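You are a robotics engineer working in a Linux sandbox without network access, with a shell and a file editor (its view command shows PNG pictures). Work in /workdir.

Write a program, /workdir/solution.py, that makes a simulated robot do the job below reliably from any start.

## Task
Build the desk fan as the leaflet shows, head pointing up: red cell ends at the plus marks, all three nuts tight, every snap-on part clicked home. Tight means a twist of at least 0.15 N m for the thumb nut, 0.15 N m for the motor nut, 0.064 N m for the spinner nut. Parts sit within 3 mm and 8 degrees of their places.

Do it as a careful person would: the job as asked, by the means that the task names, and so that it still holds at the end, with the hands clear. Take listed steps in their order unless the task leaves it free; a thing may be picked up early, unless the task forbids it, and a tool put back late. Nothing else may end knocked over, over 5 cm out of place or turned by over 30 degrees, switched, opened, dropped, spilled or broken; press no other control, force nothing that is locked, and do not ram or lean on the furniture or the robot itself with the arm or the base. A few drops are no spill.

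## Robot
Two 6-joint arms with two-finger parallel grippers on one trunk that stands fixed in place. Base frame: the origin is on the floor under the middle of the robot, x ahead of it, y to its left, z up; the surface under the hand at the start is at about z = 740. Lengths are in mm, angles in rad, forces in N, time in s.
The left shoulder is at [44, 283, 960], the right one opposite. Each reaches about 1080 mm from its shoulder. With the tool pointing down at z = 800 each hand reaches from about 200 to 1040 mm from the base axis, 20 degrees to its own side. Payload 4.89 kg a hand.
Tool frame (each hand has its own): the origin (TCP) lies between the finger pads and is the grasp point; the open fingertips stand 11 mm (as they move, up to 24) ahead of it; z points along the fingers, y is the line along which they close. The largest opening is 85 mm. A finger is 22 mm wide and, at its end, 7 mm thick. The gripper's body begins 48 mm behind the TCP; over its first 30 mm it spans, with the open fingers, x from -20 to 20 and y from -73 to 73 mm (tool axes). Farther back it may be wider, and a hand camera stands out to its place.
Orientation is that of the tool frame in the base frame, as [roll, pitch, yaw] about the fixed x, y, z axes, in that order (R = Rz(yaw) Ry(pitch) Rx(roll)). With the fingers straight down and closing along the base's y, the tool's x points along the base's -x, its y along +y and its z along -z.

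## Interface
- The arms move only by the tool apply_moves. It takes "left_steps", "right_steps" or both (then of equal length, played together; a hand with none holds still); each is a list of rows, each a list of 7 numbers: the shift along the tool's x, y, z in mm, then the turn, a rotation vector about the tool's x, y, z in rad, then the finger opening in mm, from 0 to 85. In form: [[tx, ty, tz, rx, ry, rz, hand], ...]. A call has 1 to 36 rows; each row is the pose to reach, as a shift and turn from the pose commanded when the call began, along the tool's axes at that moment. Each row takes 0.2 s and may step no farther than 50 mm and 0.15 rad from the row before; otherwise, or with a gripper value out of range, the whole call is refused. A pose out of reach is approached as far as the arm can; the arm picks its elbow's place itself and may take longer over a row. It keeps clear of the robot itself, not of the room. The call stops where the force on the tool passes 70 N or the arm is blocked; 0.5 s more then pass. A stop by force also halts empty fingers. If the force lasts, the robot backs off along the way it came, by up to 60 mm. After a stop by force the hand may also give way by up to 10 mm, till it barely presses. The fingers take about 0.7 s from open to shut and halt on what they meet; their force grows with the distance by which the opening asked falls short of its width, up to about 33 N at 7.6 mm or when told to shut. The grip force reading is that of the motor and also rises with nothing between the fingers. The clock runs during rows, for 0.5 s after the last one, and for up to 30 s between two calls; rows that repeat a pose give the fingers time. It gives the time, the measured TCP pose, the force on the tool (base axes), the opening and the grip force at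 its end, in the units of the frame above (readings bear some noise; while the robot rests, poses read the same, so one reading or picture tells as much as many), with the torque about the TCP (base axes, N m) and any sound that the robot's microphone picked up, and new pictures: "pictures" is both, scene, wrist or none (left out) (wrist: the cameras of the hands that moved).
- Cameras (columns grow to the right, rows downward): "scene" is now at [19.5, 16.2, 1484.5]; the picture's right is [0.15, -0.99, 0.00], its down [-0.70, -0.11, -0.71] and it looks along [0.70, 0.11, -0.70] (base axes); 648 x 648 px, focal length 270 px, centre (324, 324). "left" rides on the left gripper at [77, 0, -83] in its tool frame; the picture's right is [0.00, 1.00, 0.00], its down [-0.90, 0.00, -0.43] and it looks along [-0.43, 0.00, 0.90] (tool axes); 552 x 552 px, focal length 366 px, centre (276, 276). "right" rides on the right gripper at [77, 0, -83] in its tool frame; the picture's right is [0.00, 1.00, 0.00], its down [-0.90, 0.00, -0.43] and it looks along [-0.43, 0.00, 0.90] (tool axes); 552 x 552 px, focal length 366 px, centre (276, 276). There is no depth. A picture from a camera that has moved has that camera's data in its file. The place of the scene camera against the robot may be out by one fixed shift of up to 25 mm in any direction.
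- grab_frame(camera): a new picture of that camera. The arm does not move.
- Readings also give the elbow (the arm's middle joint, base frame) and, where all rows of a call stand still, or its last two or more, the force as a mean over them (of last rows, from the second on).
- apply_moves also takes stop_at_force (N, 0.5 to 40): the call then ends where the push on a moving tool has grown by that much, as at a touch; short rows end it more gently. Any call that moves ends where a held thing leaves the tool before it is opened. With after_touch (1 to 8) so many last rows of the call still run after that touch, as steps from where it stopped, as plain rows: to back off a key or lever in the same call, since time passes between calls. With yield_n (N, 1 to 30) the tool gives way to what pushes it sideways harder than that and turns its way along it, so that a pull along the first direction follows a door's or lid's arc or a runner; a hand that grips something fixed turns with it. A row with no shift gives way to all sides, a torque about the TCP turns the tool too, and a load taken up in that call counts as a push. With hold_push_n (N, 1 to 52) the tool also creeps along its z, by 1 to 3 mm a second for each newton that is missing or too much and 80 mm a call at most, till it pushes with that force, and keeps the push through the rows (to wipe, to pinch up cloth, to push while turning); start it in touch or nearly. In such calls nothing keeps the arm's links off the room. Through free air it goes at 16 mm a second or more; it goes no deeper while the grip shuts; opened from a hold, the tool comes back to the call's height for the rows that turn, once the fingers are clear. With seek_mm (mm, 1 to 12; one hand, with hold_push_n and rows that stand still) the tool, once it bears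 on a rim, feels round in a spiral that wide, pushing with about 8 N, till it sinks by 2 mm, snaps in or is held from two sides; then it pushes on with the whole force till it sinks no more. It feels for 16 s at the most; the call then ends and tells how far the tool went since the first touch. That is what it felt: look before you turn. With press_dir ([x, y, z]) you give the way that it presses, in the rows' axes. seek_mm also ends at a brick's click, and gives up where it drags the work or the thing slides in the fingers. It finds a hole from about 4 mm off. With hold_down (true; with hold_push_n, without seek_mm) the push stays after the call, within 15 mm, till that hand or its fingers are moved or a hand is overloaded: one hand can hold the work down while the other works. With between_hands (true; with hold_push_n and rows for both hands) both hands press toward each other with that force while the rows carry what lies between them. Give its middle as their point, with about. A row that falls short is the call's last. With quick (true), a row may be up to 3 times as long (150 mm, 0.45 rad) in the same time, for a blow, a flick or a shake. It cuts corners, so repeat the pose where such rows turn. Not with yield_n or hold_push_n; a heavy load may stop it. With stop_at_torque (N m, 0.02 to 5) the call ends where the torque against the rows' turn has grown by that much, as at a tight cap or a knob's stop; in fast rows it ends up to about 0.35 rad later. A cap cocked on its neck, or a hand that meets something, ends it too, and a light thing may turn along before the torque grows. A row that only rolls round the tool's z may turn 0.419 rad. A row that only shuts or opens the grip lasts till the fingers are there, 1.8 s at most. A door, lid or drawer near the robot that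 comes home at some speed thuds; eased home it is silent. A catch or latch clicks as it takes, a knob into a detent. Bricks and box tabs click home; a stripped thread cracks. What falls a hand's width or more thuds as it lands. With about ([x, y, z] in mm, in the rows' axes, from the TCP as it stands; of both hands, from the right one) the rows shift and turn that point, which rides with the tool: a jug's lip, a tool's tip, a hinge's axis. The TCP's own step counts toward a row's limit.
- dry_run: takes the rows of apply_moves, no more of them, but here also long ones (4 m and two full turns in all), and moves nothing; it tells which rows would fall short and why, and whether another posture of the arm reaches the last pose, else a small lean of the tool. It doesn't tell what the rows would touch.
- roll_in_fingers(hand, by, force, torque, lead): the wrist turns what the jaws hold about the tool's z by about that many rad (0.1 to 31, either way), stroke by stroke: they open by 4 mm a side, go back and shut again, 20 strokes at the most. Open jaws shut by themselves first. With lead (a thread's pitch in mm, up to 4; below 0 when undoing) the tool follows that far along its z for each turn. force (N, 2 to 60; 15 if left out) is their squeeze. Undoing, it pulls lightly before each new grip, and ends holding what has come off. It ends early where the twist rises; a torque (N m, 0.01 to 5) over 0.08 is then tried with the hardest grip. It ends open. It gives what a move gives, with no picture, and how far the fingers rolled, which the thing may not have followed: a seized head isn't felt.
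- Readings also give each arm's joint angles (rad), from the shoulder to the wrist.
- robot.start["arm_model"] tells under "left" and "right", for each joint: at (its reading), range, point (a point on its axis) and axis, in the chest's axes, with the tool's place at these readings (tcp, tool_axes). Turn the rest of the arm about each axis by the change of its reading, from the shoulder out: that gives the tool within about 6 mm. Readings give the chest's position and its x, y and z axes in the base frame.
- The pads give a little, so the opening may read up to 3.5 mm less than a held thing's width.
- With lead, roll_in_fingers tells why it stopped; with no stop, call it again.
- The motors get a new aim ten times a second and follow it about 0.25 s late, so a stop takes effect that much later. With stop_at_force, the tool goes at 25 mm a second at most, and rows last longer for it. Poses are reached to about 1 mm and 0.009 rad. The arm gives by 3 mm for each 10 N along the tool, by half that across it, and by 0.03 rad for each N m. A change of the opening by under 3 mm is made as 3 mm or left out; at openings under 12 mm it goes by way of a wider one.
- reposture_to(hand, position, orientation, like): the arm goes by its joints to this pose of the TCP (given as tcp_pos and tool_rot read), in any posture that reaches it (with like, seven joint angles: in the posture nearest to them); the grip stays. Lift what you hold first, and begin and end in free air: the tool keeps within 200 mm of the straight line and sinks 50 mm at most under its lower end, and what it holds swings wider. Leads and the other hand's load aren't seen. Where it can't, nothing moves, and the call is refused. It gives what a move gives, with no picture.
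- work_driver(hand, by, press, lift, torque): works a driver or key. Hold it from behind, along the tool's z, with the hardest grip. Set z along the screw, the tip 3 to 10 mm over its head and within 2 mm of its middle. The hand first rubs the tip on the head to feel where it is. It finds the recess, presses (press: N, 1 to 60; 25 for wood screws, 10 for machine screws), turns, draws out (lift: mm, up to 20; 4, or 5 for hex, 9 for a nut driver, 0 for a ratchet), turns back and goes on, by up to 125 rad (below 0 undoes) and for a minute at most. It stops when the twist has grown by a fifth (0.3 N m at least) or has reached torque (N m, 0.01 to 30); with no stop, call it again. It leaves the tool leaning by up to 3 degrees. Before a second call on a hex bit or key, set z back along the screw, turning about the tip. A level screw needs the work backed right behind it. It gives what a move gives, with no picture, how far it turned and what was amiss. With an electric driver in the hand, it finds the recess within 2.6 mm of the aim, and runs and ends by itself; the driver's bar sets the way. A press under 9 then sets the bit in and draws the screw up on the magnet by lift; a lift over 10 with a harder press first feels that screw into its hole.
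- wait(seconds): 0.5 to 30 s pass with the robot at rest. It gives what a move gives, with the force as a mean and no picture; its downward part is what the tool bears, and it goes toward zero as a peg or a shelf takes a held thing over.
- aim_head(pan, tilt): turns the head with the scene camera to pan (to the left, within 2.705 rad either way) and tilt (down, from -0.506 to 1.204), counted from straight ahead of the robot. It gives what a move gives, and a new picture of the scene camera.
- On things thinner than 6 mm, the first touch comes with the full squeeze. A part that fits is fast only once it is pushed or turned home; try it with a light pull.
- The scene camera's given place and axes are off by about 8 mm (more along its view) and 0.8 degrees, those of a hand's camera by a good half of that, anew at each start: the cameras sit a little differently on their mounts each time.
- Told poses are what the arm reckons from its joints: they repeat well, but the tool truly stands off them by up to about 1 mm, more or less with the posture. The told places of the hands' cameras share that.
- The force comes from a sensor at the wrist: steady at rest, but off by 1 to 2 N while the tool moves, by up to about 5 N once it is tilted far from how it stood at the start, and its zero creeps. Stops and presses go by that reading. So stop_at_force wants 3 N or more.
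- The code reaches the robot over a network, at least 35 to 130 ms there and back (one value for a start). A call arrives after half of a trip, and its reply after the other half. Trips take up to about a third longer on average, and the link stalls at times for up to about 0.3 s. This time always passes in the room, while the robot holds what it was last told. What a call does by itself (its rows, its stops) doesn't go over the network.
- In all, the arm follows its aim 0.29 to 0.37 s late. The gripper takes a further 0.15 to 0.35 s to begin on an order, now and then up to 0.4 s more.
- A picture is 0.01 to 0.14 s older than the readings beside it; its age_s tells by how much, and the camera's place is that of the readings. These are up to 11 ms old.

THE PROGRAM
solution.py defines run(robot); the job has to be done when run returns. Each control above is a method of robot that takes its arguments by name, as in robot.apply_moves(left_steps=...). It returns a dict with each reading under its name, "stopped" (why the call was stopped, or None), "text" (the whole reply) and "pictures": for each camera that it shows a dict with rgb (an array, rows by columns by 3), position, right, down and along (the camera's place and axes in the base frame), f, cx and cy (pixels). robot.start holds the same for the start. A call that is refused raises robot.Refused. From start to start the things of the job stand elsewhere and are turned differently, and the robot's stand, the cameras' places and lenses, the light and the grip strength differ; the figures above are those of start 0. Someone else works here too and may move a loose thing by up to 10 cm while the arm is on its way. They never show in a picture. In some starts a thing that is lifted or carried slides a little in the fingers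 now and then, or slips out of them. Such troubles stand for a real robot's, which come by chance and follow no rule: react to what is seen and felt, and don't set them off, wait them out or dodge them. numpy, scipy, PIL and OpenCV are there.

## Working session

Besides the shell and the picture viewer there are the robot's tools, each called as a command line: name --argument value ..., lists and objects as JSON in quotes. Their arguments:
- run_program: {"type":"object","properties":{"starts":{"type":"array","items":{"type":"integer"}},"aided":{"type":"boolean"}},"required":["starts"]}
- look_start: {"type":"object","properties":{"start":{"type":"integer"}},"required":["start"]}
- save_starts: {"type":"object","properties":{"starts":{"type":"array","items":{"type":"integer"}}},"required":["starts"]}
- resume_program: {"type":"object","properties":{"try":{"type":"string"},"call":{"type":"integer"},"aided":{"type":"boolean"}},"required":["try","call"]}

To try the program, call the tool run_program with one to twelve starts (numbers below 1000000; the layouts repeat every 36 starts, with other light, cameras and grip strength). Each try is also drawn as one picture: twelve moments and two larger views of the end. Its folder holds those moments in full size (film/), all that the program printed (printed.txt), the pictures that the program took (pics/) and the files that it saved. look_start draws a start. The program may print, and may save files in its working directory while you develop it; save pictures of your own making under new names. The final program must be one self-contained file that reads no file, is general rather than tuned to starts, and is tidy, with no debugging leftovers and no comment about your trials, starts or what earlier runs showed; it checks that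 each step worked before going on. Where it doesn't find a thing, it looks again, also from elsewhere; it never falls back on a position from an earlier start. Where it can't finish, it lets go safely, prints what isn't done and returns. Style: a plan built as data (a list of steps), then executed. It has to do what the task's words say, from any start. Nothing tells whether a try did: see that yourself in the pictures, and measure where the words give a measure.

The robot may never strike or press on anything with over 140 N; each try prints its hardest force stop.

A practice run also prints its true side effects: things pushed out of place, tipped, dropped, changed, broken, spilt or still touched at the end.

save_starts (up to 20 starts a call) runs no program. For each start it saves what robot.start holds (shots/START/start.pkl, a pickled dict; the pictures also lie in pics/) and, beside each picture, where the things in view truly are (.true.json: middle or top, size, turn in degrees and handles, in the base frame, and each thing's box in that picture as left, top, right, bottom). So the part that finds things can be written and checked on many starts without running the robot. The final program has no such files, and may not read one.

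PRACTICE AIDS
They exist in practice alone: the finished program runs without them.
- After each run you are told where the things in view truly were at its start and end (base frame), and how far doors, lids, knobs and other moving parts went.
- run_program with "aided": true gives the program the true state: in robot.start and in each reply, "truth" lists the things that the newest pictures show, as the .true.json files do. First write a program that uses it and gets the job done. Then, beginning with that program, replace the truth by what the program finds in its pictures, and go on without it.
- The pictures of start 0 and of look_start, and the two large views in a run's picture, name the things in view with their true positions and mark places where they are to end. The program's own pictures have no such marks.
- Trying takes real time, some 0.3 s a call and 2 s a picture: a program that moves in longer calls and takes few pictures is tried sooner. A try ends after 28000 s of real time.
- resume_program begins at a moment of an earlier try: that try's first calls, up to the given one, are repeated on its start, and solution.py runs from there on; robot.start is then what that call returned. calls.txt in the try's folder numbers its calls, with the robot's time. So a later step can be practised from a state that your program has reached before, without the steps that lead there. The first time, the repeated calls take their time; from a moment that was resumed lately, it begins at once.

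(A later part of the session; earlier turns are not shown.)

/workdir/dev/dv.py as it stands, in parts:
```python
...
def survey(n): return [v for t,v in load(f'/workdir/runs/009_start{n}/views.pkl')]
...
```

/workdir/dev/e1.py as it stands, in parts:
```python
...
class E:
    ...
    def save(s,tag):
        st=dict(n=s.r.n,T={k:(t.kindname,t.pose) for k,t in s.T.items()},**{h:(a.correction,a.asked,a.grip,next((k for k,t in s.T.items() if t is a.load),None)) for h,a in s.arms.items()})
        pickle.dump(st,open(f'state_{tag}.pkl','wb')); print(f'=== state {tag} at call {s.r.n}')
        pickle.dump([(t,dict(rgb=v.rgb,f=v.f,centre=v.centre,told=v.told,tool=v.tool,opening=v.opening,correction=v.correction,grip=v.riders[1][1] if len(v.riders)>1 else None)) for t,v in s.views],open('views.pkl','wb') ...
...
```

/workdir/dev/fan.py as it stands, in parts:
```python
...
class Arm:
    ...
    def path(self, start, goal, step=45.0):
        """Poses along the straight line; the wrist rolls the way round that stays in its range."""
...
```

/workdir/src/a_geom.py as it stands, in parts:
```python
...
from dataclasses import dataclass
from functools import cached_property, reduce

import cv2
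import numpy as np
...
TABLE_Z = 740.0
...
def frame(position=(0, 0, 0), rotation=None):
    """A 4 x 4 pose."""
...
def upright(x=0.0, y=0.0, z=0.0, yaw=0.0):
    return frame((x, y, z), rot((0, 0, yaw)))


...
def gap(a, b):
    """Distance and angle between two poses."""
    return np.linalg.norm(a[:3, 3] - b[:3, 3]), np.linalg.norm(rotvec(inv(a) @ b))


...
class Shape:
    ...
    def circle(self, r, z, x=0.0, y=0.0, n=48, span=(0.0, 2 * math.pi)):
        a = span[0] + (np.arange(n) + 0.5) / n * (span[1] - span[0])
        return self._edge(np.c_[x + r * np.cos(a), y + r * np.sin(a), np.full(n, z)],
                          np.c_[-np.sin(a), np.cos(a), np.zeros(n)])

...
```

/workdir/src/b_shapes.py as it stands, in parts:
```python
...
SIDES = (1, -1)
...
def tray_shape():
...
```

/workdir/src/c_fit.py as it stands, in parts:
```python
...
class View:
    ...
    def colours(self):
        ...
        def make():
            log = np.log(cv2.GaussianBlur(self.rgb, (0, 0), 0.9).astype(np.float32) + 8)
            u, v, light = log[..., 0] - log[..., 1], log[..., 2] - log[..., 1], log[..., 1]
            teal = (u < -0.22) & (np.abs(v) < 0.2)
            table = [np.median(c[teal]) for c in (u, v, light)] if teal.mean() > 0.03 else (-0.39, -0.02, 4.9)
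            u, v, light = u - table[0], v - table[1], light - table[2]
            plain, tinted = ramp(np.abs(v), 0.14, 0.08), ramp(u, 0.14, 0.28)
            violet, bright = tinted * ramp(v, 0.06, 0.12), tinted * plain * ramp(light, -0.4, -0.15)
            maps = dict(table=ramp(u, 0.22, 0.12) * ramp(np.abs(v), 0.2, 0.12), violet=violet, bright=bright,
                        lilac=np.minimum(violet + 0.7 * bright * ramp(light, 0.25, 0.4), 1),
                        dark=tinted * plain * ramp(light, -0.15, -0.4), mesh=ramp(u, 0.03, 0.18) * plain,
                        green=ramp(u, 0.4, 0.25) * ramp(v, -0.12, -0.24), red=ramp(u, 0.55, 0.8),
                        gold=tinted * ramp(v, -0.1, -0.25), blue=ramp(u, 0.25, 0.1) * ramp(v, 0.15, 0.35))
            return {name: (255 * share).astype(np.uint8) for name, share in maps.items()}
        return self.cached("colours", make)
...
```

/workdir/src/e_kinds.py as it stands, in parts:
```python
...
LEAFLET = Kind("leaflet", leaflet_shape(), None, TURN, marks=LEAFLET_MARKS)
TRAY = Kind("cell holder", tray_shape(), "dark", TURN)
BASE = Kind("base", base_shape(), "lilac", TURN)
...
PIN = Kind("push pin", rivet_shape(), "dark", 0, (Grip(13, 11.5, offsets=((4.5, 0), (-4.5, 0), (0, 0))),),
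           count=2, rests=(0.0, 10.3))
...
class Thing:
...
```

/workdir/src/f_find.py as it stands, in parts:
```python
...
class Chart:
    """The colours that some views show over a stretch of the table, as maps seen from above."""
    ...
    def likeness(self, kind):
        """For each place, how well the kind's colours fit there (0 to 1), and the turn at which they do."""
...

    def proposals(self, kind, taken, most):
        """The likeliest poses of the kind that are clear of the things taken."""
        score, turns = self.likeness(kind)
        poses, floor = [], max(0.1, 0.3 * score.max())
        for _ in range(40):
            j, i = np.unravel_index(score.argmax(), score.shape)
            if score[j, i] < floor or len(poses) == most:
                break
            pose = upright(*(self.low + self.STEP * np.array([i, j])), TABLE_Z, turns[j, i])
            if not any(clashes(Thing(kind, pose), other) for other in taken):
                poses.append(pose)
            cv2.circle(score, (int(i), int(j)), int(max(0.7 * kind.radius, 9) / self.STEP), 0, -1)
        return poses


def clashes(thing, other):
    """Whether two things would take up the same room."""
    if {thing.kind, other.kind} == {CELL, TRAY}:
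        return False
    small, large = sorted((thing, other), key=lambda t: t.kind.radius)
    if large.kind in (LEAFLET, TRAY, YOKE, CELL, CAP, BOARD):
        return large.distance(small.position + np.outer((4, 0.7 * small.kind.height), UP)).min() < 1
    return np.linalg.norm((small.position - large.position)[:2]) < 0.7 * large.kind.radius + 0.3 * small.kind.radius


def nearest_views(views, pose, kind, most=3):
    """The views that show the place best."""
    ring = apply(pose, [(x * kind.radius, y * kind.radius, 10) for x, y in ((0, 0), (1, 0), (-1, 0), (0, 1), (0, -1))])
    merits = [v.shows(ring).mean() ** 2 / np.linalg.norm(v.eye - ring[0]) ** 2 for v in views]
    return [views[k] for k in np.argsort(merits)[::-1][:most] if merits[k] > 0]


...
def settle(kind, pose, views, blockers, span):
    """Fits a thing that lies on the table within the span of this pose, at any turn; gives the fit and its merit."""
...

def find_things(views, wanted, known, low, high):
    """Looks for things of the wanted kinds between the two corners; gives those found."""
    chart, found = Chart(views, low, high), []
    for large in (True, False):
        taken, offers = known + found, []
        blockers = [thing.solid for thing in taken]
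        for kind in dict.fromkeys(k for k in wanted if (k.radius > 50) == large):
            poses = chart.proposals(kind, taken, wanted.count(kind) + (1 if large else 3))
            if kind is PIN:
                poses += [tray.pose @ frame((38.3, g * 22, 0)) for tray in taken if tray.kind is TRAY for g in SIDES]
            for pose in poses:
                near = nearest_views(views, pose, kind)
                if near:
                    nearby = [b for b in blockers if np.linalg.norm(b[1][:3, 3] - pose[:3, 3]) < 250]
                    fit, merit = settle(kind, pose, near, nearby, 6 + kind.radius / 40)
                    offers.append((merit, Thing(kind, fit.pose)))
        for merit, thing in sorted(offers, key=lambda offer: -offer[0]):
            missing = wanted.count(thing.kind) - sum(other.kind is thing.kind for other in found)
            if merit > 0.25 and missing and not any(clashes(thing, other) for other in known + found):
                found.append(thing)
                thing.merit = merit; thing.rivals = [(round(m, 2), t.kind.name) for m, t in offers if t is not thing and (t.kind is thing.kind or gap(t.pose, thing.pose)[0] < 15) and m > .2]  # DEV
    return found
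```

```bash
cd /workdir; cat dev/dv.py dev/t2.py dev/build.sh dev/x.sh; cat dev/e1.py dev/r4.py
```

```text
import sys,pickle; sys.path.insert(0,'/workdir/dev')
from fan import *
from PIL import Image, ImageDraw
from mont import mont
np.set_printoptions(precision=2, suppress=True, linewidth=170)
def mk(d):
    t=d['told']; p=dict(rgb=d['rgb'],f=d['f'],cx=d['centre'][0]+.5,cy=d['centre'][1]+.5,right=t[:3,0],down=t[:3,1],along=t[:3,2],position=t[:3,3])
    return View(p,d['tool'],d['opening'],d['correction'])
def load(path): return [(t,mk(d)) for t,d in pickle.load(open(path,'rb'))]
def survey(n): return [v for t,v in load(f'/workdir/runs/009_start{n}/views.pkl')]
CAM={'left':frame([-0.98,-.33,7],rot([-6.5e-3,1.5e-3,13.3e-3])),'right':frame([.9,.5,13.7],rot([5.5e-3,-7.5e-3,1.1e-3]))}
def shots(r):
    from xb import MOUNT
    out=[]
    for i,p in enumerate(pickle.load(open(f'/workdir/runs/{r}_start3/shots.pkl','rb'))):
        h=p.get('hand','left' if i<33 else 'right'); v=View(p,np.eye(4),p['widths'][h] if 'widths' in p else 85,CAM[h]); v.tool=v.told@inv(MOUNT); out.append((p['name'],v))
    return out
def P(T): return f'({T[0,3]:.1f},{T[1,3]:.1f},{T[2,3]:.1f}) yaw {math.degrees(yaw_of(T)):.1f} tilt {math.degrees(tilt_of(T)):.1f}'
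def overlay(view,items,S=2,gamma=1):
    im=Image.fromarray((255*(view.rgb/255.)**gamma).astype(np.uint8)).resize((552*S,552*S),Image.LANCZOS); d=ImageDraw.Draw(im)
    for shape,pose,col in items:
        pts,_,_=visible_edges(view,shape,pose,[])
        for u,v in (view.project(apply(pose,pts))+.5)*S: d.ellipse([u-1,v-1,u+1,v+1],fill=col)
    return im
def ortho(v,pose,z,half,res=.2,gamma=1):
    g=np.arange(-half,half,res); X,Y=np.meshgrid(g,-g); px=v.project(apply(pose,np.stack([X,Y,0*X+z],-1))).astype(np.float32)
    im=Image.fromarray((255*(cv2.remap(v.rgb,px[...,0],px[...,1],cv2.INTER_CUBIC)/255.)**gamma).astype(np.uint8)); d=ImageDraw.Draw(im)
    for k in range(-int(half//10)*10,int(half),10):
        u=(k+half)/res; d.line([u,0,u,8],fill='yellow'); d.text((u+2,8),str(k),fill='yellow'); w=(half-k)/res; d.line([0,w,8,w],fill='yellow'); d.text((10,w-5),str(k),fill='yellow')
    return im
import sys,time; sys.path.insert(0,'/workdir/dev')
from dv import *
cv2.setNumThreads(1)
TT=pickle.load(open('/workdir/dev/truth9.pkl','rb'))
NAME={'base':'round fan base','ballast':'steel ballast','cell':'long cell','deck':'base deck','yoke':'fan yoke','motor':'large motor','rotor':'large rotor','push pin':'guard rivet'}
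for n in map(int,sys.argv[1:]):
    V=survey(n); t0=time.process_time(); wanted=[k for k in KINDS for _ in range(k.count)]
    F=find_things(V,wanted,[],(390,-640),(1220,820)); print('start',n,len(F),'of',len(wanted),f'{time.process_time()-t0:.1f}s', [k.name for k in KINDS if sum(t.kind is k for t in F)<k.count])
    for t in F:
        c=[x for x in TT[n] if x['name']==NAME.get(t.kind.name,t.kind.name)]; e=''; bad=False
        if len(c)==t.kind.count:
            x=min(c,key=lambda x:np.linalg.norm(x['centre'][:2]-t.position[:2])); d=t.position-[*x['centre'][:2],x['foot_top_z'][0]]
            dy=math.degrees(wrap(yaw_of(t.pose)-math.radians(x['yaw']),t.kind.period)) if t.kind.period else 0; e=f'err {d} {dy:.0f}'; bad=np.linalg.norm(d)>(6 if t.kind is ROTOR else 4) or abs(dy)>6
        rv=sorted(t.rivals)[::-1]; rv=[r for r in rv if not (t.kind.count==2 and r is rv[0] and r[1]==t.kind.name)][:2]
        if bad or t.merit<.5 or (rv and rv[0][0]>t.merit-.15) or len(sys.argv)==2: print(f'  {"BAD" if bad else "   "} {t.kind.name:12}',P(t.pose),f'{t.merit:.2f}',e,[(float(a),b) for a,b in rv])
    pickle.dump([(t.kind.name,t.pose) for t in F],open(f'/workdir/dev/found{n}.pkl','wb'))
#!/bin/bash
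# build.sh [extra dev file]: concatenates the sources into solution.py
cd /workdir; cat src/[a-z]_*.py > dev/fan.py; cat dev/fan.py $1 > solution.py
#!/bin/bash
cd /workdir; cat dev/e1.py $1 > dev/tmp.py; dev/build.sh dev/tmp.py

# ---- experiment driver (dev only)
import pickle, time, sys, glob, os
from PIL import Image, ImageDraw
np.set_printoptions(precision=2, suppress=True, linewidth=170)
D=math.radians
class K:
    def __init__(s,name,shape,period,width,tips): s.name,s.shape,s.period,s.width,s.tips=name,shape,period,width,tips
KINDS={k.name:k for k in [K('base',base_shape(),2*math.pi,0,0),K('ballast',ballast_shape(),0,32,9),K('cell',cell_shape(),2*math.pi,18.2,5),
 K('board',board_shape(),2*math.pi,6,12.5),K('deck',deck_shape(),2*math.pi,43.8,7.7),K('knob',knob_shape(),2*math.pi,24,3),K('yoke',yoke_shape(),math.pi,29.6,0.8),
 K('tnut',thumb_nut_shape(),0,29.6,6.5),K('mguard',motor_guard_shape(),math.pi,39.6,12),K('cap',cap_shape(),math.pi,41.2,9.5),K('motor',motor_shape(),math.pi,24,22.5),
 K('mnut',motor_nut_shape(),0,49,5),K('rotor',rotor_shape(),2*math.pi/5,28,15),K('snut',spinner_nut_shape(),0,25.4,2.5),K('dguard',domed_guard_shape(),math.pi,36.8,30),
 K('rivet',rivet_shape(),0,13,11.5),K('plug',plug_shape(),0,38.2,9)]}
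class Th:
    def __init__(s,kind,x,y,yaw=0,z=740): s.kindname=kind; s.pose=upright(x,y,z,D(yaw))
    @property
    def kind(s): return KINDS[s.kindname]
def P(T): return f'({T[0,3]:.2f},{T[1,3]:.2f},{T[2,3]:.2f}) yaw {math.degrees(yaw_of(T)):.1f} tilt {math.degrees(tilt_of(T)):.2f}'
class Counting:
    def __init__(s,robot,n): s._r=robot; s.n=n; s.start=robot.start; s.Refused=robot.Refused
    def __getattr__(s,name):
        f=getattr(s._r,name)
        def g(**kw):
            r=f(**kw); s.n+=1
            ex=[l for l in r['text'].split('\n') if l and not l.startswith(('t:','left_','right_','chest','head pan')) and 'joints allow' not in l] if name!='grab_frame' else []
            if ex: print(f'   [{s.n}] {name}',' | '.join(ex))
            return r
        return g
def overlay(view,items,name):
    S=2; im=Image.fromarray(view.rgb).resize((552*S,552*S),Image.LANCZOS); d=ImageDraw.Draw(im)
    for shape,pose,col in items:
        pts,_,_=visible_edges(view,shape,pose,[])
        for u,v in (view.project(apply(pose,pts))+.5)*S: d.ellipse([u-1,v-1,u+1,v+1],fill=col)
    im.save(name+'.jpg',quality=88)
class E:
    def __init__(s,robot,state=None):
        st=pickle.load(open(state,'rb')) if state else None
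        s.r=Counting(robot,st['n'] if st else 0); s.link=Link(s.r); s.arms={h:Arm(s.link,h) for h in HANDS}; s.L,s.R=s.arms['left'],s.arms['right']; s.views=[]
        if st:
            s.T={}
            for k,(kind,pose) in st['T'].items(): s.T[k]=Th(kind,0,0); s.T[k].pose=pose
            for h in HANDS: a=s.arms[h]; a.correction,a.asked,a.grip=st[h][:3]; a.load=s.T.get(st[h][3])
        else:
            s.T=dict(base=Th('base',723.4,22.2,-96.4),ballast=Th('ballast',585.5,92.8),cell1=Th('cell',612,552,144),cell2=Th('cell',693,485.5,-98),board=Th('board',932,25,-66),
              deck=Th('deck',648,216,-86),knob=Th('knob',941.4,297.2,-5),yoke=Th('yoke',777,219,-88),tnut=Th('tnut',598,-38),mguard=Th('mguard',668.7,-173,-90),
              cap1=Th('cap',875.7,205,56),cap2=Th('cap',866,-229,-153),motor=Th('motor',846.7,103,22),mnut=Th('mnut',834.7,-118.2),rotor=Th('rotor',826.4,448.4,-87),
              snut=Th('snut',655.5,-331),dguard=Th('dguard',853.5,-405.6,-101),rivet1=Th('rivet',849.8,276.5),rivet2=Th('rivet',940,150),plug=Th('plug',845.2,-33.4))
    def save(s,tag):
        st=dict(n=s.r.n,T={k:(t.kindname,t.pose) for k,t in s.T.items()},**{h:(a.correction,a.asked,a.grip,next((k for k,t in s.T.items() if t is a.load),None)) for h,a in s.arms.items()})
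        pickle.dump(st,open(f'state_{tag}.pkl','wb')); print(f'=== state {tag} at call {s.r.n}')
        pickle.dump([(t,dict(rgb=v.rgb,f=v.f,centre=v.centre,told=v.told,tool=v.tool,opening=v.opening,correction=v.correction,grip=v.riders[1][1] if len(v.riders)>1 else None)) for t,v in s.views],open('views.pkl','wb'))
    def view(s,a,tag):
        v=a.view(); s.views.append((f'{s.r.n}_{tag}',v)); return v
    def st(s,a,tag=''): print(f'  {tag} [{s.r.n}] p',a.reading('tcp_pos'),'F',a.reading('force'),'T',a.reading('ft_torque'),'w',a.opening,a.reading('gripper_force'))
    def travel(s,a,T,z=960):
        p=a.pose
        if np.linalg.norm((p-T)[:2,3])>25 or gap(p,T)[1]>.3:
            if p[2,3]<z-2: a.move(a.within_reach(shifted(p,(0,0,z-p[2,3]))))
            a.move(a.within_reach(shifted(T,(0,0,max(0,z-T[2,3])))))
        a.move(T,exact=True)
    def park(s,a): s.travel(a,upright(380,a.side*480,1020)@DOWN,1020)
    def heading(s,a,p): 
        T=upright(*p[:3])@DOWN; return -a.posture(T).roll
    def calibrate(s,a,name):
        t=s.T[name]; v=a.view(s.r.start['pictures'][a.name]) if False else s.view(a,'pads')
        a.correction,share=camera_from_pads(v); print(a.name,'pads',a.correction[:3,3],rotvec(a.correction)*1e3,share)
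        c=t.pose[:3,3]; h=s.heading(a,c); views=[];poses=[]
        for dyaw,z,back in ((-80,125,0),(0,125,0),(80,125,0),(0,190,-45)):
            s.travel(a,upright(c[0],c[1],c[2]+z,h+D(dyaw))@frame((-back,0,0))@DOWN,c[2]+z-3)
            v=s.view(a,'cal'); f=search(t.kind.shape,pose_grid(t.pose,ladder(6,.8),ladder(6,.8),turns=about_z(ladder(.04,.02))),[v],[5,5,3,.01,.01,.1])
            print('  ',P(f.pose),round(f.share,2),f.count); views.append(v); poses.append(f.pose)
        a.correction,f=camera_from_turns(views,t.kind.shape,poses); t.pose=f.pose
        print(a.name,'turns',a.correction[:3,3],rotvec(a.correction)*1e3,P(f.pose),round(f.share,2))
    def find(s,a,t,views,half=3,dyaw=.06,blockers=(),z=.4,tilt=.002):
        k=t.kind; turns=about_z(ladder(dyaw,.03)) if k.period else about_z([0])
        f=search(k.shape,pose_grid(t.pose,ladder(half,.7),ladder(half,.7),turns=turns),views,[5,5,z,tilt,tilt,.2 if k.period else 0],blockers)
        print(f'  find {t.kindname}',P(f.pose),'share',round(f.share,2),f.count,'moved',(f.pose-t.pose)[:3,3]); return f
    def grasp(s,k,yaw,lean=0,off=(0,0),roll=0,tips=None):
        tips=k.tips if tips is None else tips
        low=6.5*math.sin(abs(lean))-4.5*(1-math.cos(lean))
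        return upright(off[0],off[1],tips+low+4*math.cos(lean),yaw)@turned(x=roll)@turned(y=-lean)@DOWN@frame((0,0,4-tip_of(k.width)))
    def truth(s,name):
        for t in s.link.reply.get('truth') or []:
            if t['name']==name: print('   truth',name,t['centre'],t['yaw'],t['tilt'],t['foot_top_z'])
    def pick(s,a,name,G,opening=None,half=3,dyaw=.06):
        t=s.T[name]; k=t.kind; a.asked=85.
        for trial in range(3):
            T=t.pose@G; s.travel(a,a.within_reach(shifted(T,(0,0,70))),900)
            v=s.view(a,name+'_pre'); f=s.find(a,t,[v],half,dyaw)
            if f.share<.5:
                g=pose_grid(t.pose,ladder(100,1.3),ladder(100,1.3),turns=about_z(ladder(.2,.1) if k.period else [0]))
                f=search(k.shape,g,[v],[5,5,.4,.002,.002,.2 if k.period else 0],expected=t.pose); print('  wide',P(f.pose),f.share)
            moved=gap(f.pose,t.pose)[0]; t.pose=f.pose
            if moved<8: break
        overlay(v,[(k.shape,t.pose,'red')],f'{s.r.n}_{name}_pre')
        T=t.pose@G; a.asked=opening or min(85,k.width+16)
        a.move(shifted(T,(0,0,25)),exact=True); 
        if a.feel(T,6,5): s.st(a,'touched on the way down')
        a.move(T,exact=True); a.fingers(0); s.st(a,'gripped')
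        a.load=t; a.grip=inv(a.pose)@t.pose; a.grip[1,3]=inv(G)[1,3]
        a.move(a.within_reach(shifted(T,(0,0,60)))); s.st(a,'lifted')
    def inhand(s,a,v):
        k=a.load.kind; own=v.from_tool()
        f=search(k.shape,pose_grid(a.grip,ladder(1.5,.5),ladder(1.5,.5)),[own],[1,1,.3,.01,.01,.03 if k.period else 0])
        print('  in hand',(f.pose-a.grip)[:3,3],rotvec(f.pose[:3,:3]@a.grip[:3,:3].T)*1e3,'share',round(f.share,2),f.count,'spread',f.spread[:3]); a.grip=f.pose; v.riders[1]=(k.shape,f.pose); return f
    def over(s,a,ref,local,hover,blockers=(),z=960,fit=True):
        """carry to the place; ref: thing whose frame holds the place"""
        t=s.T[ref]; goal=lambda: t.pose@local@inv(a.grip)
        T=shifted(goal(),(0,0,hover)); views=[]
        s.travel(a,a.within_reach(shifted(T,(0,0,25))@frame((-60,0,0))),z); views.append(s.view(a,'place0'))
        s.travel(a,T,0); views.append(s.view(a,'place1')); s.inhand(a,views[1]); views[0].riders[1]=views[1].riders[1]
        if fit: t.pose=s.find(a,t,views,2,.03,[(s.T[b].kind.shape,s.T[b].pose) for b in blockers],z=1,tilt=.004).pose
        own=views[1].from_tool(); 
        overlay(views[1],[(t.kind.shape,t.pose,'red')],f'{s.r.n}_place'); overlay(own,[(a.load.kind.shape,a.grip,'yellow')],f'{s.r.n}_own')
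        return goal()
    def down(s,a,T,above,below=4,force=4,step=1.0):
        a.move(shifted(T,(0,0,above)),exact=True); hit=a.feel(shifted(T,(0,0,-below)),force,step)
        s.where(a,T,f'down hit={hit}'); return hit
    def where(s,a,T,tag): print(f'  {tag} [{s.r.n}] off',(a.pose-T)[:3,3],'F',a.reading('force'),'T',a.reading('ft_torque'),'w',a.opening)
    def press(s,a,T,forces,rows=8,**kw):
        for F in forces:
            d=a.pose[:3,:3].T@[0,0,-1]
            a.stand(rows,hold_push_n=F,press_dir=[float(x) for x in d],**kw); s.where(a,T,f'press {F}')
    def release(s,a,extra=7,up=60):
        t=a.load; t.pose=a.pose@a.grip; a.load=None; a.fingers(t.kind.width+extra); a.move(a.within_reach(shifted(a.pose,(0,0,up))))
    def check(s,a,name,ref,blockers=(),z=3):
        t=s.T[name]; a.asked=85.; a.stand(3); v1=s.view(a,name+'_after'); a.move(a.within_reach(a.pose@frame((-70,0,0)))); v2=s.view(a,name+'_after2')
        f=search(t.kind.shape,pose_grid(t.pose,ladder(1.4,.7),ladder(1.4,.7),ladder(z,.7)),[v1,v2],[3,3,3,.05,.05,.2 if t.kind.period else 0],[(s.T[b].kind.shape,s.T[b].pose) for b in blockers]); t.pose=f.pose
        print(f'  check {name} in {ref}:',P(inv(s.T[ref].pose)@f.pose),round(f.share,2),f.count); overlay(v1,[(t.kind.shape,t.pose,'red')],f'{s.r.n}_{name}_after')
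    def best_yaw(s,a,name,options):
        t=s.T[name]; return min(options,key=lambda y:abs(a.posture(t.pose@upright(yaw=y)@DOWN).roll))
import traceback
def rollrows(a,by,rate):
    n=max(1,math.ceil(abs(by)/rate)); return [[0,0,0,0,0,by*k/n,a.asked] for k in range(1,n+1)]
def screw(e,a,width,stop,goal,push,sign=1,maxturn=60,rate=.3):
    total=0
    def wind(to):
        a.fingers(width+9); by=a.posture(a.pose).roll-to
        e.link.call('apply_moves',**{a.name+'_steps':rollrows(a,by,.41)}); a.fingers(0)
    while total<maxturn:
        r0=a.posture(a.pose).roll; by=r0+sign*2.7
        r=e.link.call('apply_moves',**{a.name+'_steps':rollrows(a,by,rate)},hold_push_n=push,stop_at_torque=stop)
        total+=abs(r0-a.posture(a.pose).roll); e.st(a,f'stroke total {total:.1f} t {r["t"]}')
        if r['stopped']: break
        wind(sign*2.7)
    wind(sign*1.5); a.stand(6,hold_push_n=12); e.st(a,'regripped')
    for i in range(30):
        e.link.call('apply_moves',**{a.name+'_steps':rollrows(a,sign*.1,.1)},hold_push_n=12)
        tz=a.reading('ft_torque')[2]; print('    roll',round(a.posture(a.pose).roll,3),'Tz',tz,'z',a.pose[2,3],a.reading('force'))
        if abs(tz)>goal: break
    a.load=None; a.fingers(width+12); a.move(shifted(a.pose,(0,0,60)))
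def locate(e,a,name,blockers=(),z=110):
    t=e.T[name]; c=t.pose[:3,3]; h=e.heading(a,c); a.asked=85.; vs=[]
    top=upright(c[0],c[1],c[2]+z,h)
    for T in (top@DOWN,top@frame((-60,0,20))@turned(z=1.2)@DOWN):
        e.travel(a,a.within_reach(T),c[2]+z); vs.append(e.view(a,name+'_loc'))
    f=e.find(a,t,vs,7,.12,[(e.T[b].kind.shape,e.T[b].pose) for b in blockers],z=2,tilt=.02); t.pose=f.pose; overlay(vs[0],[(t.kind.shape,t.pose,'red')],f'{e.r.n}_{name}_loc')
def tip_pose(p,out,lean):
    """shut fingertip on point p; the hand leans towards the direction out, its camera on that side"""
    yaw=math.atan2(-out[1],-out[0]); low=6.5*math.sin(lean)-4.5*(1-math.cos(lean))
    return upright(p[0],p[1],p[2]+low,yaw)@turned(y=-lean)@DOWN@frame((-6.5*(lean>0.05),0,-tip_of(0)))
def both(e,spots,forces=(8,14,20,26)):
    Ts={}
    for a,(p,out,lean) in spots.items():
        Ts[a]=tip_pose(p,out,lean); a.asked=0.; e.travel(a,a.within_reach(shifted(Ts[a],(0,0,30))),1010); print(a.name,'posture',a.posture(Ts[a]).stretch,a.posture(Ts[a]).roll)
    for a in spots: e.down(a,Ts[a],9,force=3)
    A,B=list(spots)
    for a,b in ((A,B),(B,A)):
        e.press(b,Ts[b],[4],rows=5)
        for F in forces: e.press(a,Ts[a],[F]); e.where(b,Ts[b],'   other')
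        e.press(a,Ts[a],[2]); e.press(b,Ts[b],[2],rows=5)
    for a in spots: a.move(a.within_reach(shifted(a.pose,(0,0,30))))
    for a in spots: e.park(a)
def run(robot):
    e=E(robot,'/workdir/runs/008_start3/state_tnut_on.pkl'); L,R,T=e.L,e.R,e.T
    def tnut():
        screw(e,L,30,.1,.28,6); locate(e,L,'yoke',z=140); e.truth('thumb nut'); e.truth('round fan base'); e.park(L)
    def mguard():
        locate(e,R,'yoke',z=140); t=T['mguard']; e.pick(R,'mguard',e.grasp(t.kind,D(90)),opening=52)
        G=e.over(R,'yoke',upright(0,0,33.5),62,z=960,fit=False); e.down(R,G,18); e.press(R,G,[5,12]); e.press(R,G,[2]); e.release(R,up=70); e.check(R,'mguard','yoke'); e.truth('motor guard')
    def cap(a,name,side):
        t=T[name]; best=min(((max(abs(a.posture(t.pose@e.grasp(t.kind,y)).roll),0),y) for y in (0,math.pi)))[1]
        e.pick(a,name,e.grasp(t.kind,best),opening=53)
        G=e.over(a,'yoke',upright(side*86,0,72.8,best+(math.pi if side>0 else 0)),35,['mguard'],z=980); e.down(a,G,16,force=3); e.release(a); e.check(a,name,'yoke',['mguard']); e.truth('pivot cap'); e.park(a)
    def caps():
        cap(R,'cap2',1); cap(L,'cap1',-1); Y=T['yoke'].pose
        both(e,{L:(apply(Y,(-87,0,88.6)),-Y[:3,0],D(15)),R:(apply(Y,(87,0,88.6)),Y[:3,0],D(15))})
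    def motor():
        locate(e,L,'mguard',z=125); e.truth('pivot cap'); e.truth('motor guard'); t=T['motor']; e.pick(L,'motor',e.grasp(t.kind,0))
        G=e.over(L,'mguard',upright(0,0,3),62,z=980); e.down(L,G,26); e.press(L,G,[5,12,20]); e.press(L,G,[2]); e.release(L,up=70); e.check(L,'motor','mguard',['mguard']); e.truth('large motor'); e.park(L)
    def mnut():
        t=T['mnut']; t.pose=upright(*t.pose[:3,3],yaw_of(T['mguard'].pose)); e.pick(R,'mnut',e.grasp(t.kind,D(90)))
        G=e.over(R,'mguard',upright(0,0,18.5),62,['motor'],z=990); e.down(R,G,14); e.press(R,G,[4,8]); e.save('mnut_on')
        screw(e,R,49,.1,.28,6); locate(e,R,'mguard',z=125); e.truth('motor nut'); e.truth('large motor'); e.park(R)
    def rotor():
        locate(e,L,'mguard',z=125); t=T['rotor']; e.pick(L,'rotor',e.grasp(t.kind,D(90)))
        G=e.over(L,'mguard',upright(0,0,36.6),45,['motor'],z=990,fit=False); e.down(L,G,38); e.press(L,G,[5,10,15,20,26]); e.press(L,G,[2]); e.release(L); e.check(L,'rotor','mguard',['mguard']); e.truth('large rotor'); e.park(L)
    def snut():
        t=T['snut']; t.pose=upright(*t.pose[:3,3],yaw_of(T['mguard'].pose)); e.pick(R,'snut',e.grasp(t.kind,D(90)))
        G=e.over(R,'mguard',upright(0,0,58.2),28,['rotor'],z=990); e.down(R,G,16); e.press(R,G,[4,8]); e.save('snut_on')
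        screw(e,R,25,.04,.12,4,maxturn=45,rate=.2); e.check(R,'rotor','mguard',['mguard']); e.truth('spinner nut'); e.truth('large rotor')
    def dguard():
        locate(e,R,'mguard',['rotor'],z=135); t=T['dguard']; e.pick(R,'dguard',e.grasp(t.kind,D(90)))
        G=e.over(R,'mguard',upright(0,0,53.9),40,z=1000,fit=False); e.down(R,G,12); e.press(R,G,[5,10,15,20,26]); e.press(R,G,[2]); e.release(R); e.check(R,'dguard','mguard'); e.truth('domed guard'); e.park(R)
    def rivets():
        for name,side in (('rivet1',-1),('rivet2',1)):
            t=T[name]; L.asked=85.; e.travel(L,L.within_reach(upright(*t.pose[:2,3],900)@DOWN),990)
            c=[x['centre'] for x in e.r.grab_frame(camera='left')['truth'] if x['name']=='guard rivet' and x['centre'][2]<790]; print(c)
            c=min(c,key=lambda c:np.linalg.norm(c[:2]-t.pose[:2,3])); t.pose=upright(c[0],c[1],740,yaw_of(T['dguard'].pose)+D(80))
            e.pick(L,name,e.grasp(t.kind,0,lean=D(12)*(side>0),off=(side*4.5,0)))
            G=e.over(L,'dguard',upright(0,side*83.15,-2.8,D(90)),30,z=1000); e.down(L,G,14,force=3); e.release(L,up=45); e.check(L,name,'dguard',['dguard']); e.truth('guard rivet')
        e.park(L); e.save('rivets_set'); Y=T['dguard'].pose
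        both(e,{L:(apply(Y,(0,-83.15,17.9)),(-.5,.87),D(25)),R:(apply(Y,(0,83.15,17.9)),(-.17,-.98),D(25))})
    def plug():
        locate(e,R,'dguard',z=110); e.truth('guard rivet'); t=T['plug']; t.pose=upright(*t.pose[:3,3],yaw_of(T['dguard'].pose)); e.pick(R,'plug',e.grasp(t.kind,D(90)))
        G=e.over(R,'dguard',upright(0,0,29),25,z=1010); e.down(R,G,12); e.press(R,G,[5,10,15,20,26]); e.press(R,G,[2]); e.release(R); e.check(R,'plug','dguard'); e.truth('hub plug')
    for f in (tnut,mguard,caps,motor,mnut,rotor,snut,dguard,rivets,plug):
        try: f()
        except Exception: traceback.print_exc(file=sys.stdout); break
        e.save(f.__name__)
```

View /workdir/start0/pics/000_scene.png

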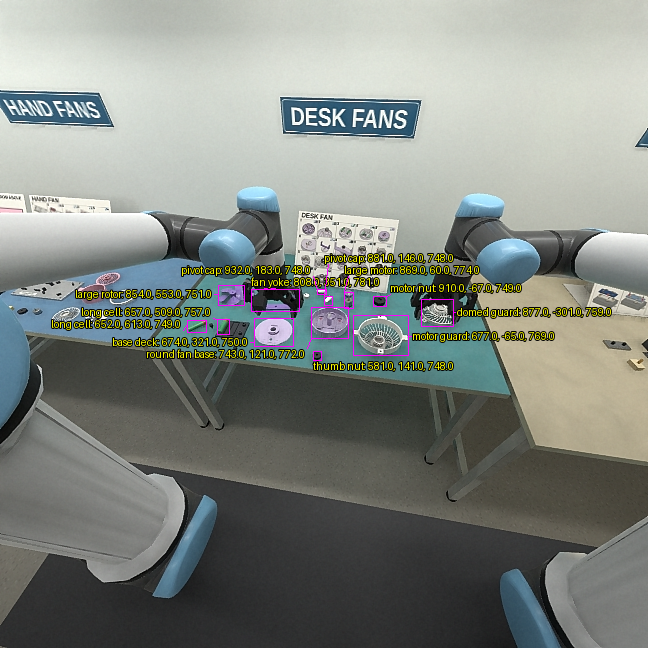

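```bash
cd /workdir; cat dev/mont.py; python3 - <<'E'
import sys; sys.path.insert(0,'dev')
from dv import *
V=survey(0)
ims=[Image.fromarray(v.rgb).resize((368,368)) for v in V]
W=Image.new('RGB',(368*5,368*3))
for i,(v,im) in enumerate(zip(V,ims)):
    t=v.tool[:3,3]; print(i,t)
    col={650:0,390:1,130:2,-110:3,-370:4}[min((650,390,130,-110,-370),key=lambda y:abs(y-t[1]))]; row=2-int(round((t[0]-520)/170))
    W.paste(im,(368*col,368*row))
W.save('view/s0.jpg',quality=85)
E
```

```text
import sys
from PIL import Image, ImageDraw
def mont(files,out,cols=3,size=None,labels=None):
    ims=[Image.open(f).convert('RGB') if isinstance(f,str) else f for f in files]
    if size: ims=[i.resize((size,int(size*i.height/i.width)),Image.LANCZOS) for i in ims]
    w=max(i.width for i in ims);h=max(i.height for i in ims)
    rows=(len(ims)+cols-1)//cols
    M=Image.new('RGB',(w*cols,h*rows))
    d=ImageDraw.Draw(M)
    for k,i in enumerate(ims):
        M.paste(i,((k%cols)*w,(k//cols)*h))
        t=labels[k] if labels else (files[k][-28:] if isinstance(files[k],str) else '')
        d.text(((k%cols)*w+3,(k//cols)*h+3),t,fill=(255,255,0))
    M.save(out)
if __name__=='__main__':
    mont(sys.argv[4:],sys.argv[1],int(sys.argv[2]),int(sys.argv[3]) or None)
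0 [519.7 130.1 989.5]
1 [690.  129.2 990.5]
2 [860.  129.9 991.1]
3 [860.3 390.7 989.5]
4 [689.9 389.9 990.4]
5 [520.4 391.1 990.3]
6 [519.1 651.3 991.2]
7 [689.7 649.6 989.3]
8 [860.3 650.  991. ]
9 [ 520.2 -110.3  989. ]
10 [ 690.5 -109.9  989.9]
11 [ 859.2 -110.   991.3]
12 [ 860.5 -369.2  989.9]
13 [ 690.4 -370.7  990.1]
14 [ 520.5 -369.2  990.7]
```

View /workdir/view/s0.jpg

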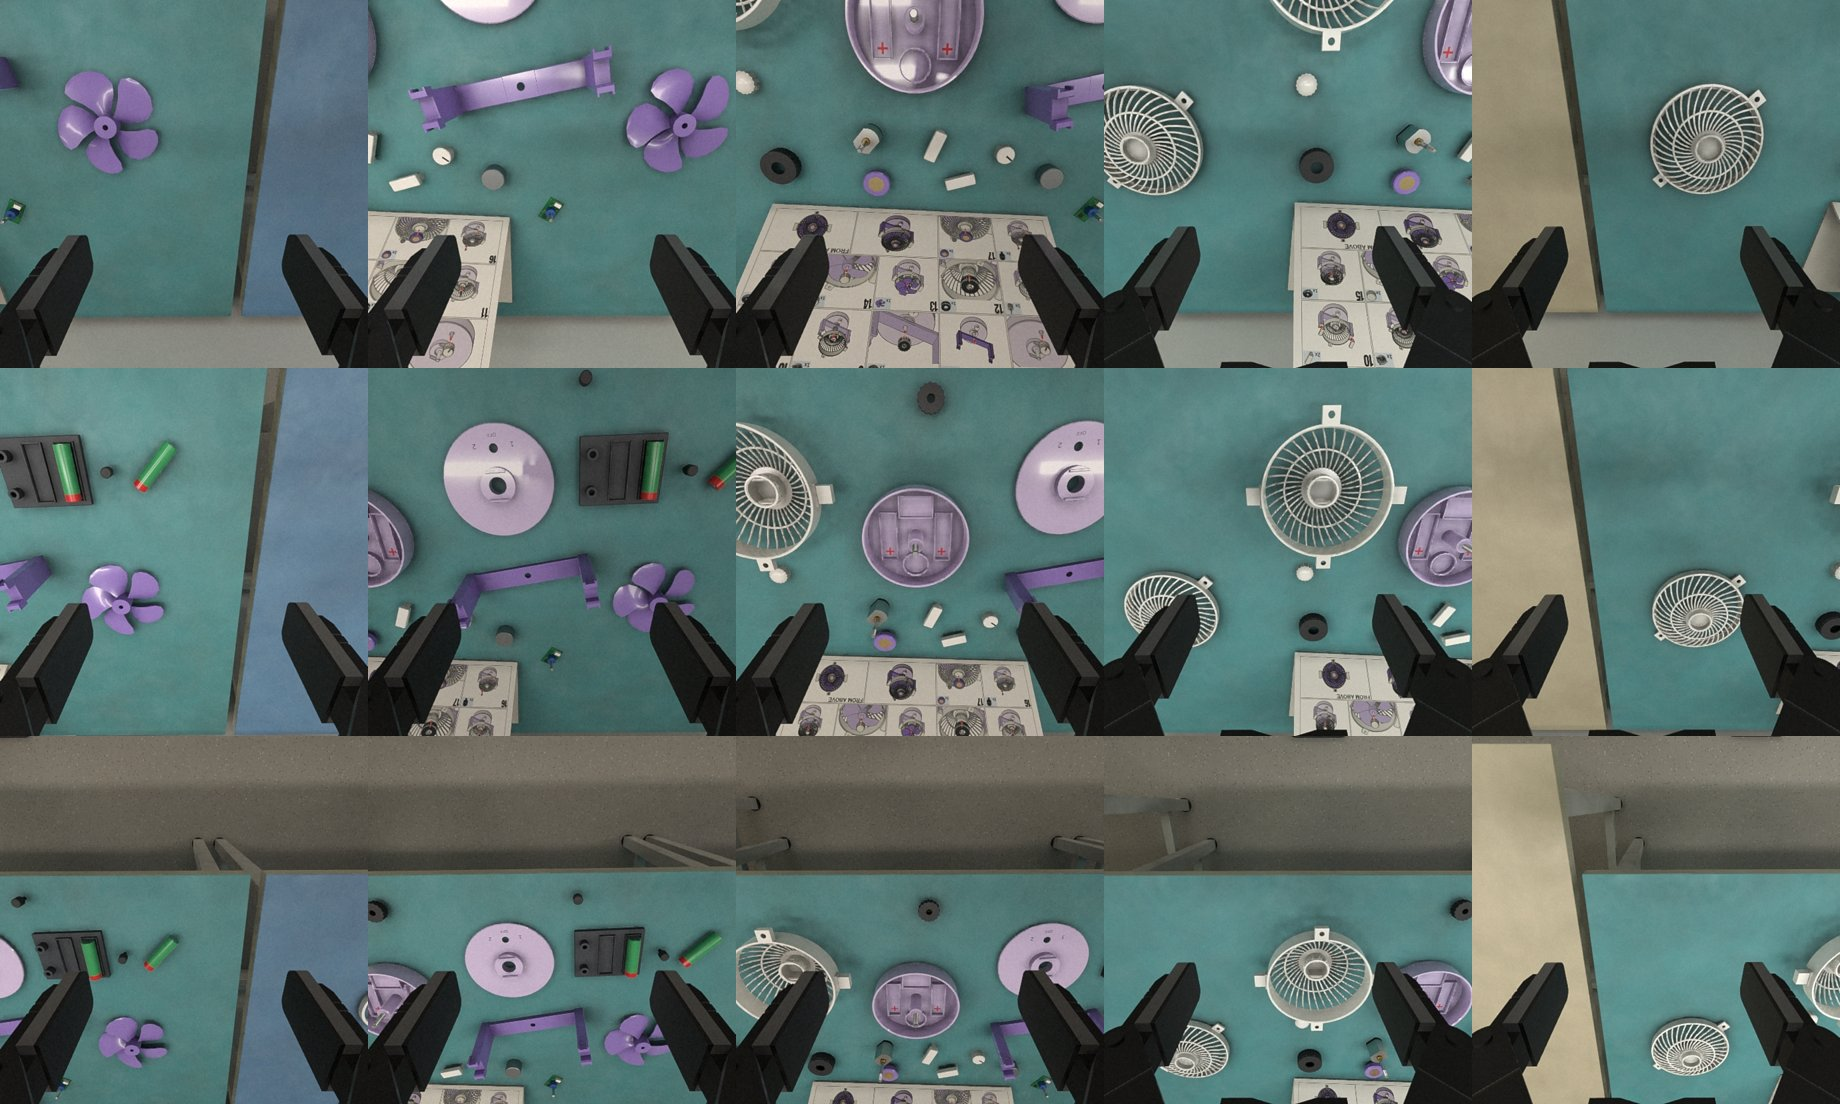

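```bash
cd /workdir; python3 - <<'E'
import re
s=open('src/f_find.py').read()
a=s.index('    def proposals(self'); b=s.index('def clashes')
s=s[:a]+'''    def proposals(self, kind):
        """Poses of the kind, the likeliest first."""
        score, turns = self.likeness(kind)
        floor = max(0.1, 0.25 * score.max())
        for _ in range(60):
            j, i = np.unravel_index(score.argmax(), score.shape)
            if score[j, i] < floor:
                return
            yield upright(*(self.low + self.STEP * np.array([i, j])), TABLE_Z, turns[j, i])
            cv2.circle(score, (int(i), int(j)), int(max(0.6 * kind.radius, 10) / self.STEP), 0, -1)


'''+s[b:]
a=s.index('def find_things')
s=s[:a]+'''def choose(offers, wanted, known):
    """The best offers that are wanted and clash with nothing, with their merits."""
    chosen = {}
    for merit, thing in sorted(offers, key=lambda offer: -offer[0]):
        missing = wanted.count(thing.kind) - sum(other.kind is thing.kind for other in chosen)
        if merit > 0.3 and missing and not any(clashes(thing, other) for other in [*known, *chosen]):
            chosen[thing] = merit
            thing.merit = merit; thing.rivals = [(round(m, 2), t.kind.name) for m, t in offers if t is not thing and (t.kind is thing.kind or gap(t.pose, thing.pose)[0] < 15) and m > .2]  # DEV
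    return chosen


def find_things(views, wanted, known, low, high):
    """Looks for things of the wanted kinds between the two corners, large ones first; gives those found."""
    chart, found = Chart(views, low, high), []
    for large in (True, False):
        taken, offers, chosen = known + found, [], {}
        sources = {kind: chart.proposals(kind) for kind in dict.fromkeys(wanted) if (kind.radius > 50) == large}
        if PIN in sources:
            sockets = [tray.pose @ frame((38.3, g * 22, 0)) for tray in taken if tray.kind is TRAY for g in SIDES]
            sources[PIN] = chain(sockets, sources[PIN])
        for attempt in range(4):
            sure = [thing for thing, merit in chosen.items() if merit > 0.55]
            for kind, source in sources.items():
                lacking = wanted.count(kind) - sum(thing.kind is kind for thing in sure)
                free = (pose for pose in source if not any(clashes(Thing(kind, pose), t) for t in taken + sure))
                for pose in islice(free, lacking and lacking + (1 if large else 2)):
                    near = nearest_views(views, pose, kind)
                    if near:
                        blockers = [t.solid for t in taken if gap(t.pose, pose)[0] < 150 + t.kind.radius]
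                        fit, merit = settle(kind, pose, near, blockers, 6 + kind.radius / 40)
                        offers.append((merit, Thing(kind, fit.pose)))
            chosen = choose(offers, wanted, taken)
        found += chosen
    return found
'''
open('src/f_find.py','w').write(s)
s=open('src/a_geom.py').read()
s=s.replace("from functools import cached_property, reduce\n","from functools import cached_property, reduce\nfrom itertools import chain, islice, product\n")
open('src/a_geom.py','w').write(s)
s=open('src/c_fit.py').read()
s=s.replace('''            return {name: (255 * share)''','''            maps["laden"] = np.minimum(maps["dark"] + maps["green"] + maps["red"], 1)
            return {name: (255 * share)''')
open('src/c_fit.py','w').write(s)
s=open('src/e_kinds.py').read()
s=s.replace('tray_shape(), "dark"','tray_shape(), "laden"')
open('src/e_kinds.py','w').write(s)
E
dev/build.sh; (python3 dev/t2.py 0 1 2 4 5 6 > /tmp/a.txt &  python3 dev/t2.py 7 8 9 10 11 12 > /tmp/b.txt; wait); cat /tmp/a.txt /tmp/b.txt
```

```text
start 0 22 of 22 15.1s []
      motor nut    (911.1,-66.5,738.9) yaw 0.0 tilt 0.0 0.87 err [ 1.08  0.53 -1.15] 0 [(0.83, 'motor nut'), (0.68, 'motor nut')]
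      speed knob   (894.0,242.1,740.2) yaw 140.0 tilt 0.0 0.77 err [-0.05  1.08  0.24] -1 [(0.65, 'speed knob'), (0.55, 'spinner nut')]
      cell         (650.7,613.8,739.9) yaw -40.2 tilt 0.0 0.48 err [-1.33  0.79 -0.12] -0 []
      hub plug     (935.1,66.0,739.6) yaw 0.0 tilt 0.0 0.45 err [ 1.13  1.01 -0.36] 0 []
      speed board  (985.6,387.4,738.9) yaw -31.6 tilt 0.0 0.42 err [-0.38  1.41 -1.08] 0 [(0.32, 'speed board')]
start 1 21 of 22 13.8s ['motor']
      leaflet      (885.3,282.7,739.9) yaw 3.2 tilt 0.0 0.79  [(0.65, 'leaflet')]
      motor nut    (721.2,-21.7,739.4) yaw -0.0 tilt 0.0 0.82 err [-0.75 -0.65 -0.64] 0 [(0.82, 'motor nut'), (0.82, 'motor nut')]
      spinner nut  (572.6,-216.1,739.8) yaw 0.0 tilt 0.0 0.80 err [-1.41 -1.1  -0.18] 0 [(0.66, 'spinner nut'), (0.4, 'spinner nut')]
      speed knob   (840.7,534.5,740.0) yaw 81.9 tilt 0.0 0.77 err [-0.3  -0.51  0.01] -0 [(0.66, 'spinner nut'), (0.33, 'speed knob')]
start 2 21 of 22 13.1s ['push pin']
      motor nut    (887.3,-266.6,739.8) yaw -0.0 tilt 0.0 0.78 err [-0.74  0.42 -0.16] 0 [(0.78, 'motor nut')]
      speed knob   (876.3,247.2,740.4) yaw 18.7 tilt 0.0 0.71 err [-0.68  0.24  0.35] -0 [(0.57, 'spinner nut'), (0.34, 'speed knob')]
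      cell         (736.4,435.6,739.1) yaw 24.7 tilt 0.3 0.68 err [-0.6   0.59 -0.87] -0 [(0.65, 'cell')]
      cell         (597.9,456.6,738.9) yaw -178.1 tilt 0.1 0.68 err [-1.07  0.57 -1.1 ] -0 [(0.65, 'cell')]
      hub plug     (876.2,-100.0,739.8) yaw -0.0 tilt 0.0 0.50  []
      speed board  (882.0,-33.9,739.0) yaw -41.4 tilt 0.0 0.49 err [-0.95  0.1  -0.97] -0 []
start 4 21 of 22 15.3s ['motor']
      leaflet      (1129.2,-257.6,740.0) yaw -0.0 tilt 0.0 0.82  [(0.73, 'leaflet')]
      cell holder  (541.9,475.0,740.1) yaw 93.0 tilt 0.0 0.43  []
      motor nut    (729.8,-38.2,740.2) yaw 0.0 tilt 0.0 0.83 err [-0.23  0.81  0.17] 0 [(0.83, 'motor nut'), (0.23, 'thumb nut')]
      hub plug     (694.4,276.5,740.0) yaw 0.0 tilt 0.0 0.53  [(0.53, 'hub plug'), (0.53, 'hub plug')]
      speed board  (615.8,503.8,739.8) yaw -94.2 tilt 0.0 0.37 err [-0.18  0.79 -0.16] -0 []
start 5 22 of 22 13.2s []
      pivot cap    (914.0,270.9,739.8) yaw 54.3 tilt 0.0 0.90 err [-0.05  0.91 -0.22] 0 [(0.85, 'pivot cap')]
      pivot cap    (933.3,-37.8,740.0) yaw -170.6 tilt 0.0 0.85 err [-0.74  0.21 -0.04] 0 [(0.89, 'pivot cap')]
      motor nut    (868.1,-31.1,740.1) yaw -0.0 tilt 0.0 0.77 err [-0.89  0.87  0.07] 0 [(0.76, 'motor nut'), (0.53, 'motor nut')]
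      speed knob   (860.5,193.7,740.0) yaw -160.3 tilt 0.0 0.75 err [-0.5   0.68 -0.03] 1 [(0.61, 'spinner nut'), (0.33, 'speed knob')]
      spinner nut  (614.6,-239.4,739.8) yaw -0.0 tilt 0.0 0.72  [(0.61, 'spinner nut'), (0.33, 'speed knob')]
      hub plug     (901.0,95.4,740.3) yaw 0.0 tilt 0.0 0.49  [(0.48, 'hub plug')]
      speed board  (967.8,351.9,739.3) yaw 12.4 tilt 0.0 0.37 err [-0.21  0.88 -0.7 ] 0 []
start 6 22 of 22 13.9s []
      speed knob   (991.4,174.8,739.7) yaw 117.6 tilt 0.0 0.77 err [-1.62 -0.22 -0.27] 2 [(0.67, 'spinner nut'), (0.38, 'speed knob')]
      motor nut    (967.5,-53.6,740.0) yaw -0.0 tilt 0.0 0.74 err [-0.5  -0.62  0.01] 0 [(0.74, 'motor nut'), (0.27, 'motor nut')]
      hub plug     (919.7,172.6,739.9) yaw 0.0 tilt 0.0 0.51  [(0.51, 'hub plug')]
      speed board  (998.5,428.6,738.9) yaw 14.0 tilt 0.0 0.39 err [-2.46 -0.36 -1.08] 0 []
  BAD motor        (1043.4,390.1,740.0) yaw -80.3 tilt 0.0 0.36 err [147.38 374.12  -0.03] 21 [(0.32, 'motor'), (0.28, 'motor')]
start 7 21 of 22 10.5s ['motor']
      leaflet      (906.9,82.3,740.1) yaw 2.5 tilt 0.0 0.86  [(0.81, 'leaflet')]
  BAD deck         (562.7,328.2,739.9) yaw 27.2 tilt 0.0 0.79 err [-0.32  0.24 -0.07] 106 [(0.44, 'deck')]
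  BAD base         (666.8,121.1,740.0) yaw 85.1 tilt 0.0 0.60 err [-0.18  0.08  0.01] -180 [(0.44, 'deck'), (0.33, 'rotor')]
      motor nut    (781.0,-146.4,740.4) yaw -0.0 tilt 0.0 0.93 err [-0.04 -0.39  0.39] 0 [(0.93, 'motor nut'), (0.93, 'motor nut')]
      speed knob   (815.0,79.5,740.6) yaw 44.9 tilt 0.0 0.73 err [0.01 0.45 0.61] -0 [(0.65, 'spinner nut'), (0.5, 'speed knob')]
start 8 22 of 22 14.9s []
  BAD base         (735.2,125.1,740.5) yaw 97.8 tilt 0.1 0.52 err [0.15 1.14 0.52] -179 [(0.37, 'deck'), (0.21, 'rotor')]
      motor nut    (831.8,-19.6,740.0) yaw 0.0 tilt 0.0 0.86 err [-0.24  1.44 -0.01] 0 [(0.8, 'motor nut'), (0.78, 'motor nut')]
      speed knob   (878.4,387.9,740.9) yaw -110.1 tilt 0.0 0.74 err [-0.62  0.86  0.92] -0 [(0.63, 'spinner nut'), (0.45, 'speed knob')]
      ballast      (604.6,184.7,739.8) yaw -0.0 tilt 0.0 0.68 err [-0.45  0.74 -0.23] 0 [(0.68, 'ballast'), (0.25, 'spinner nut')]
      hub plug     (915.8,55.1,740.2) yaw 0.0 tilt 0.0 0.49 err [-0.15  1.08  0.15] 0 [(0.49, 'hub plug')]
      speed board  (902.2,233.6,740.1) yaw 0.3 tilt 0.0 0.41 err [0.23 1.6  0.12] 0 [(0.41, 'speed board')]
start 9 22 of 22 12.4s []
      motor nut    (800.5,-103.7,740.7) yaw 0.0 tilt 0.0 0.86 err [-0.45  0.29  0.71] 0 [(0.85, 'motor nut')]
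      hub plug     (929.9,120.3,740.2) yaw 0.0 tilt 0.0 0.44  [(0.44, 'hub plug'), (0.44, 'hub plug')]
      speed board  (1036.6,366.5,739.4) yaw -37.2 tilt 0.0 0.36 err [-0.39 -0.51 -0.64] -0 []
start 10 22 of 22 12.1s []
      motor nut    (940.8,-73.8,739.7) yaw -0.0 tilt 0.0 0.84 err [ 0.82  0.17 -0.29] 0 [(0.83, 'motor nut'), (0.71, 'motor nut')]
  BAD cell         (756.0,381.0,744.1) yaw -176.0 tilt 7.6 0.77 err [-0.99 -0.03  4.13] -0 [(0.3, 'cell'), (0.29, 'cell')]
      speed board  (954.6,286.7,739.6) yaw 146.0 tilt 0.0 0.48 err [ 0.61 -0.25 -0.45] -0 []
start 11 22 of 22 13.2s []
      motor nut    (797.6,-144.6,739.6) yaw -0.0 tilt 0.0 0.83 err [-1.35  0.36 -0.41] 0 [(0.83, 'motor nut'), (0.83, 'motor nut')]
      speed board  (861.0,298.5,740.0) yaw 89.4 tilt 0.0 0.54 err [-0.01  0.52 -0.03] 0 [(0.53, 'speed board')]
start 12 22 of 22 13.1s []
  BAD domed guard  (939.3,-472.7,739.9) yaw 160.4 tilt 0.0 0.47 err [-1.74  5.33 -0.1 ] 2 [(0.41, 'domed guard'), (0.27, 'domed guard')]
      motor nut    (936.2,-150.6,740.3) yaw -0.0 tilt 0.0 0.90 err [0.18 0.35 0.27] 0 [(0.9, 'motor nut'), (0.25, 'thumb nut')]
```

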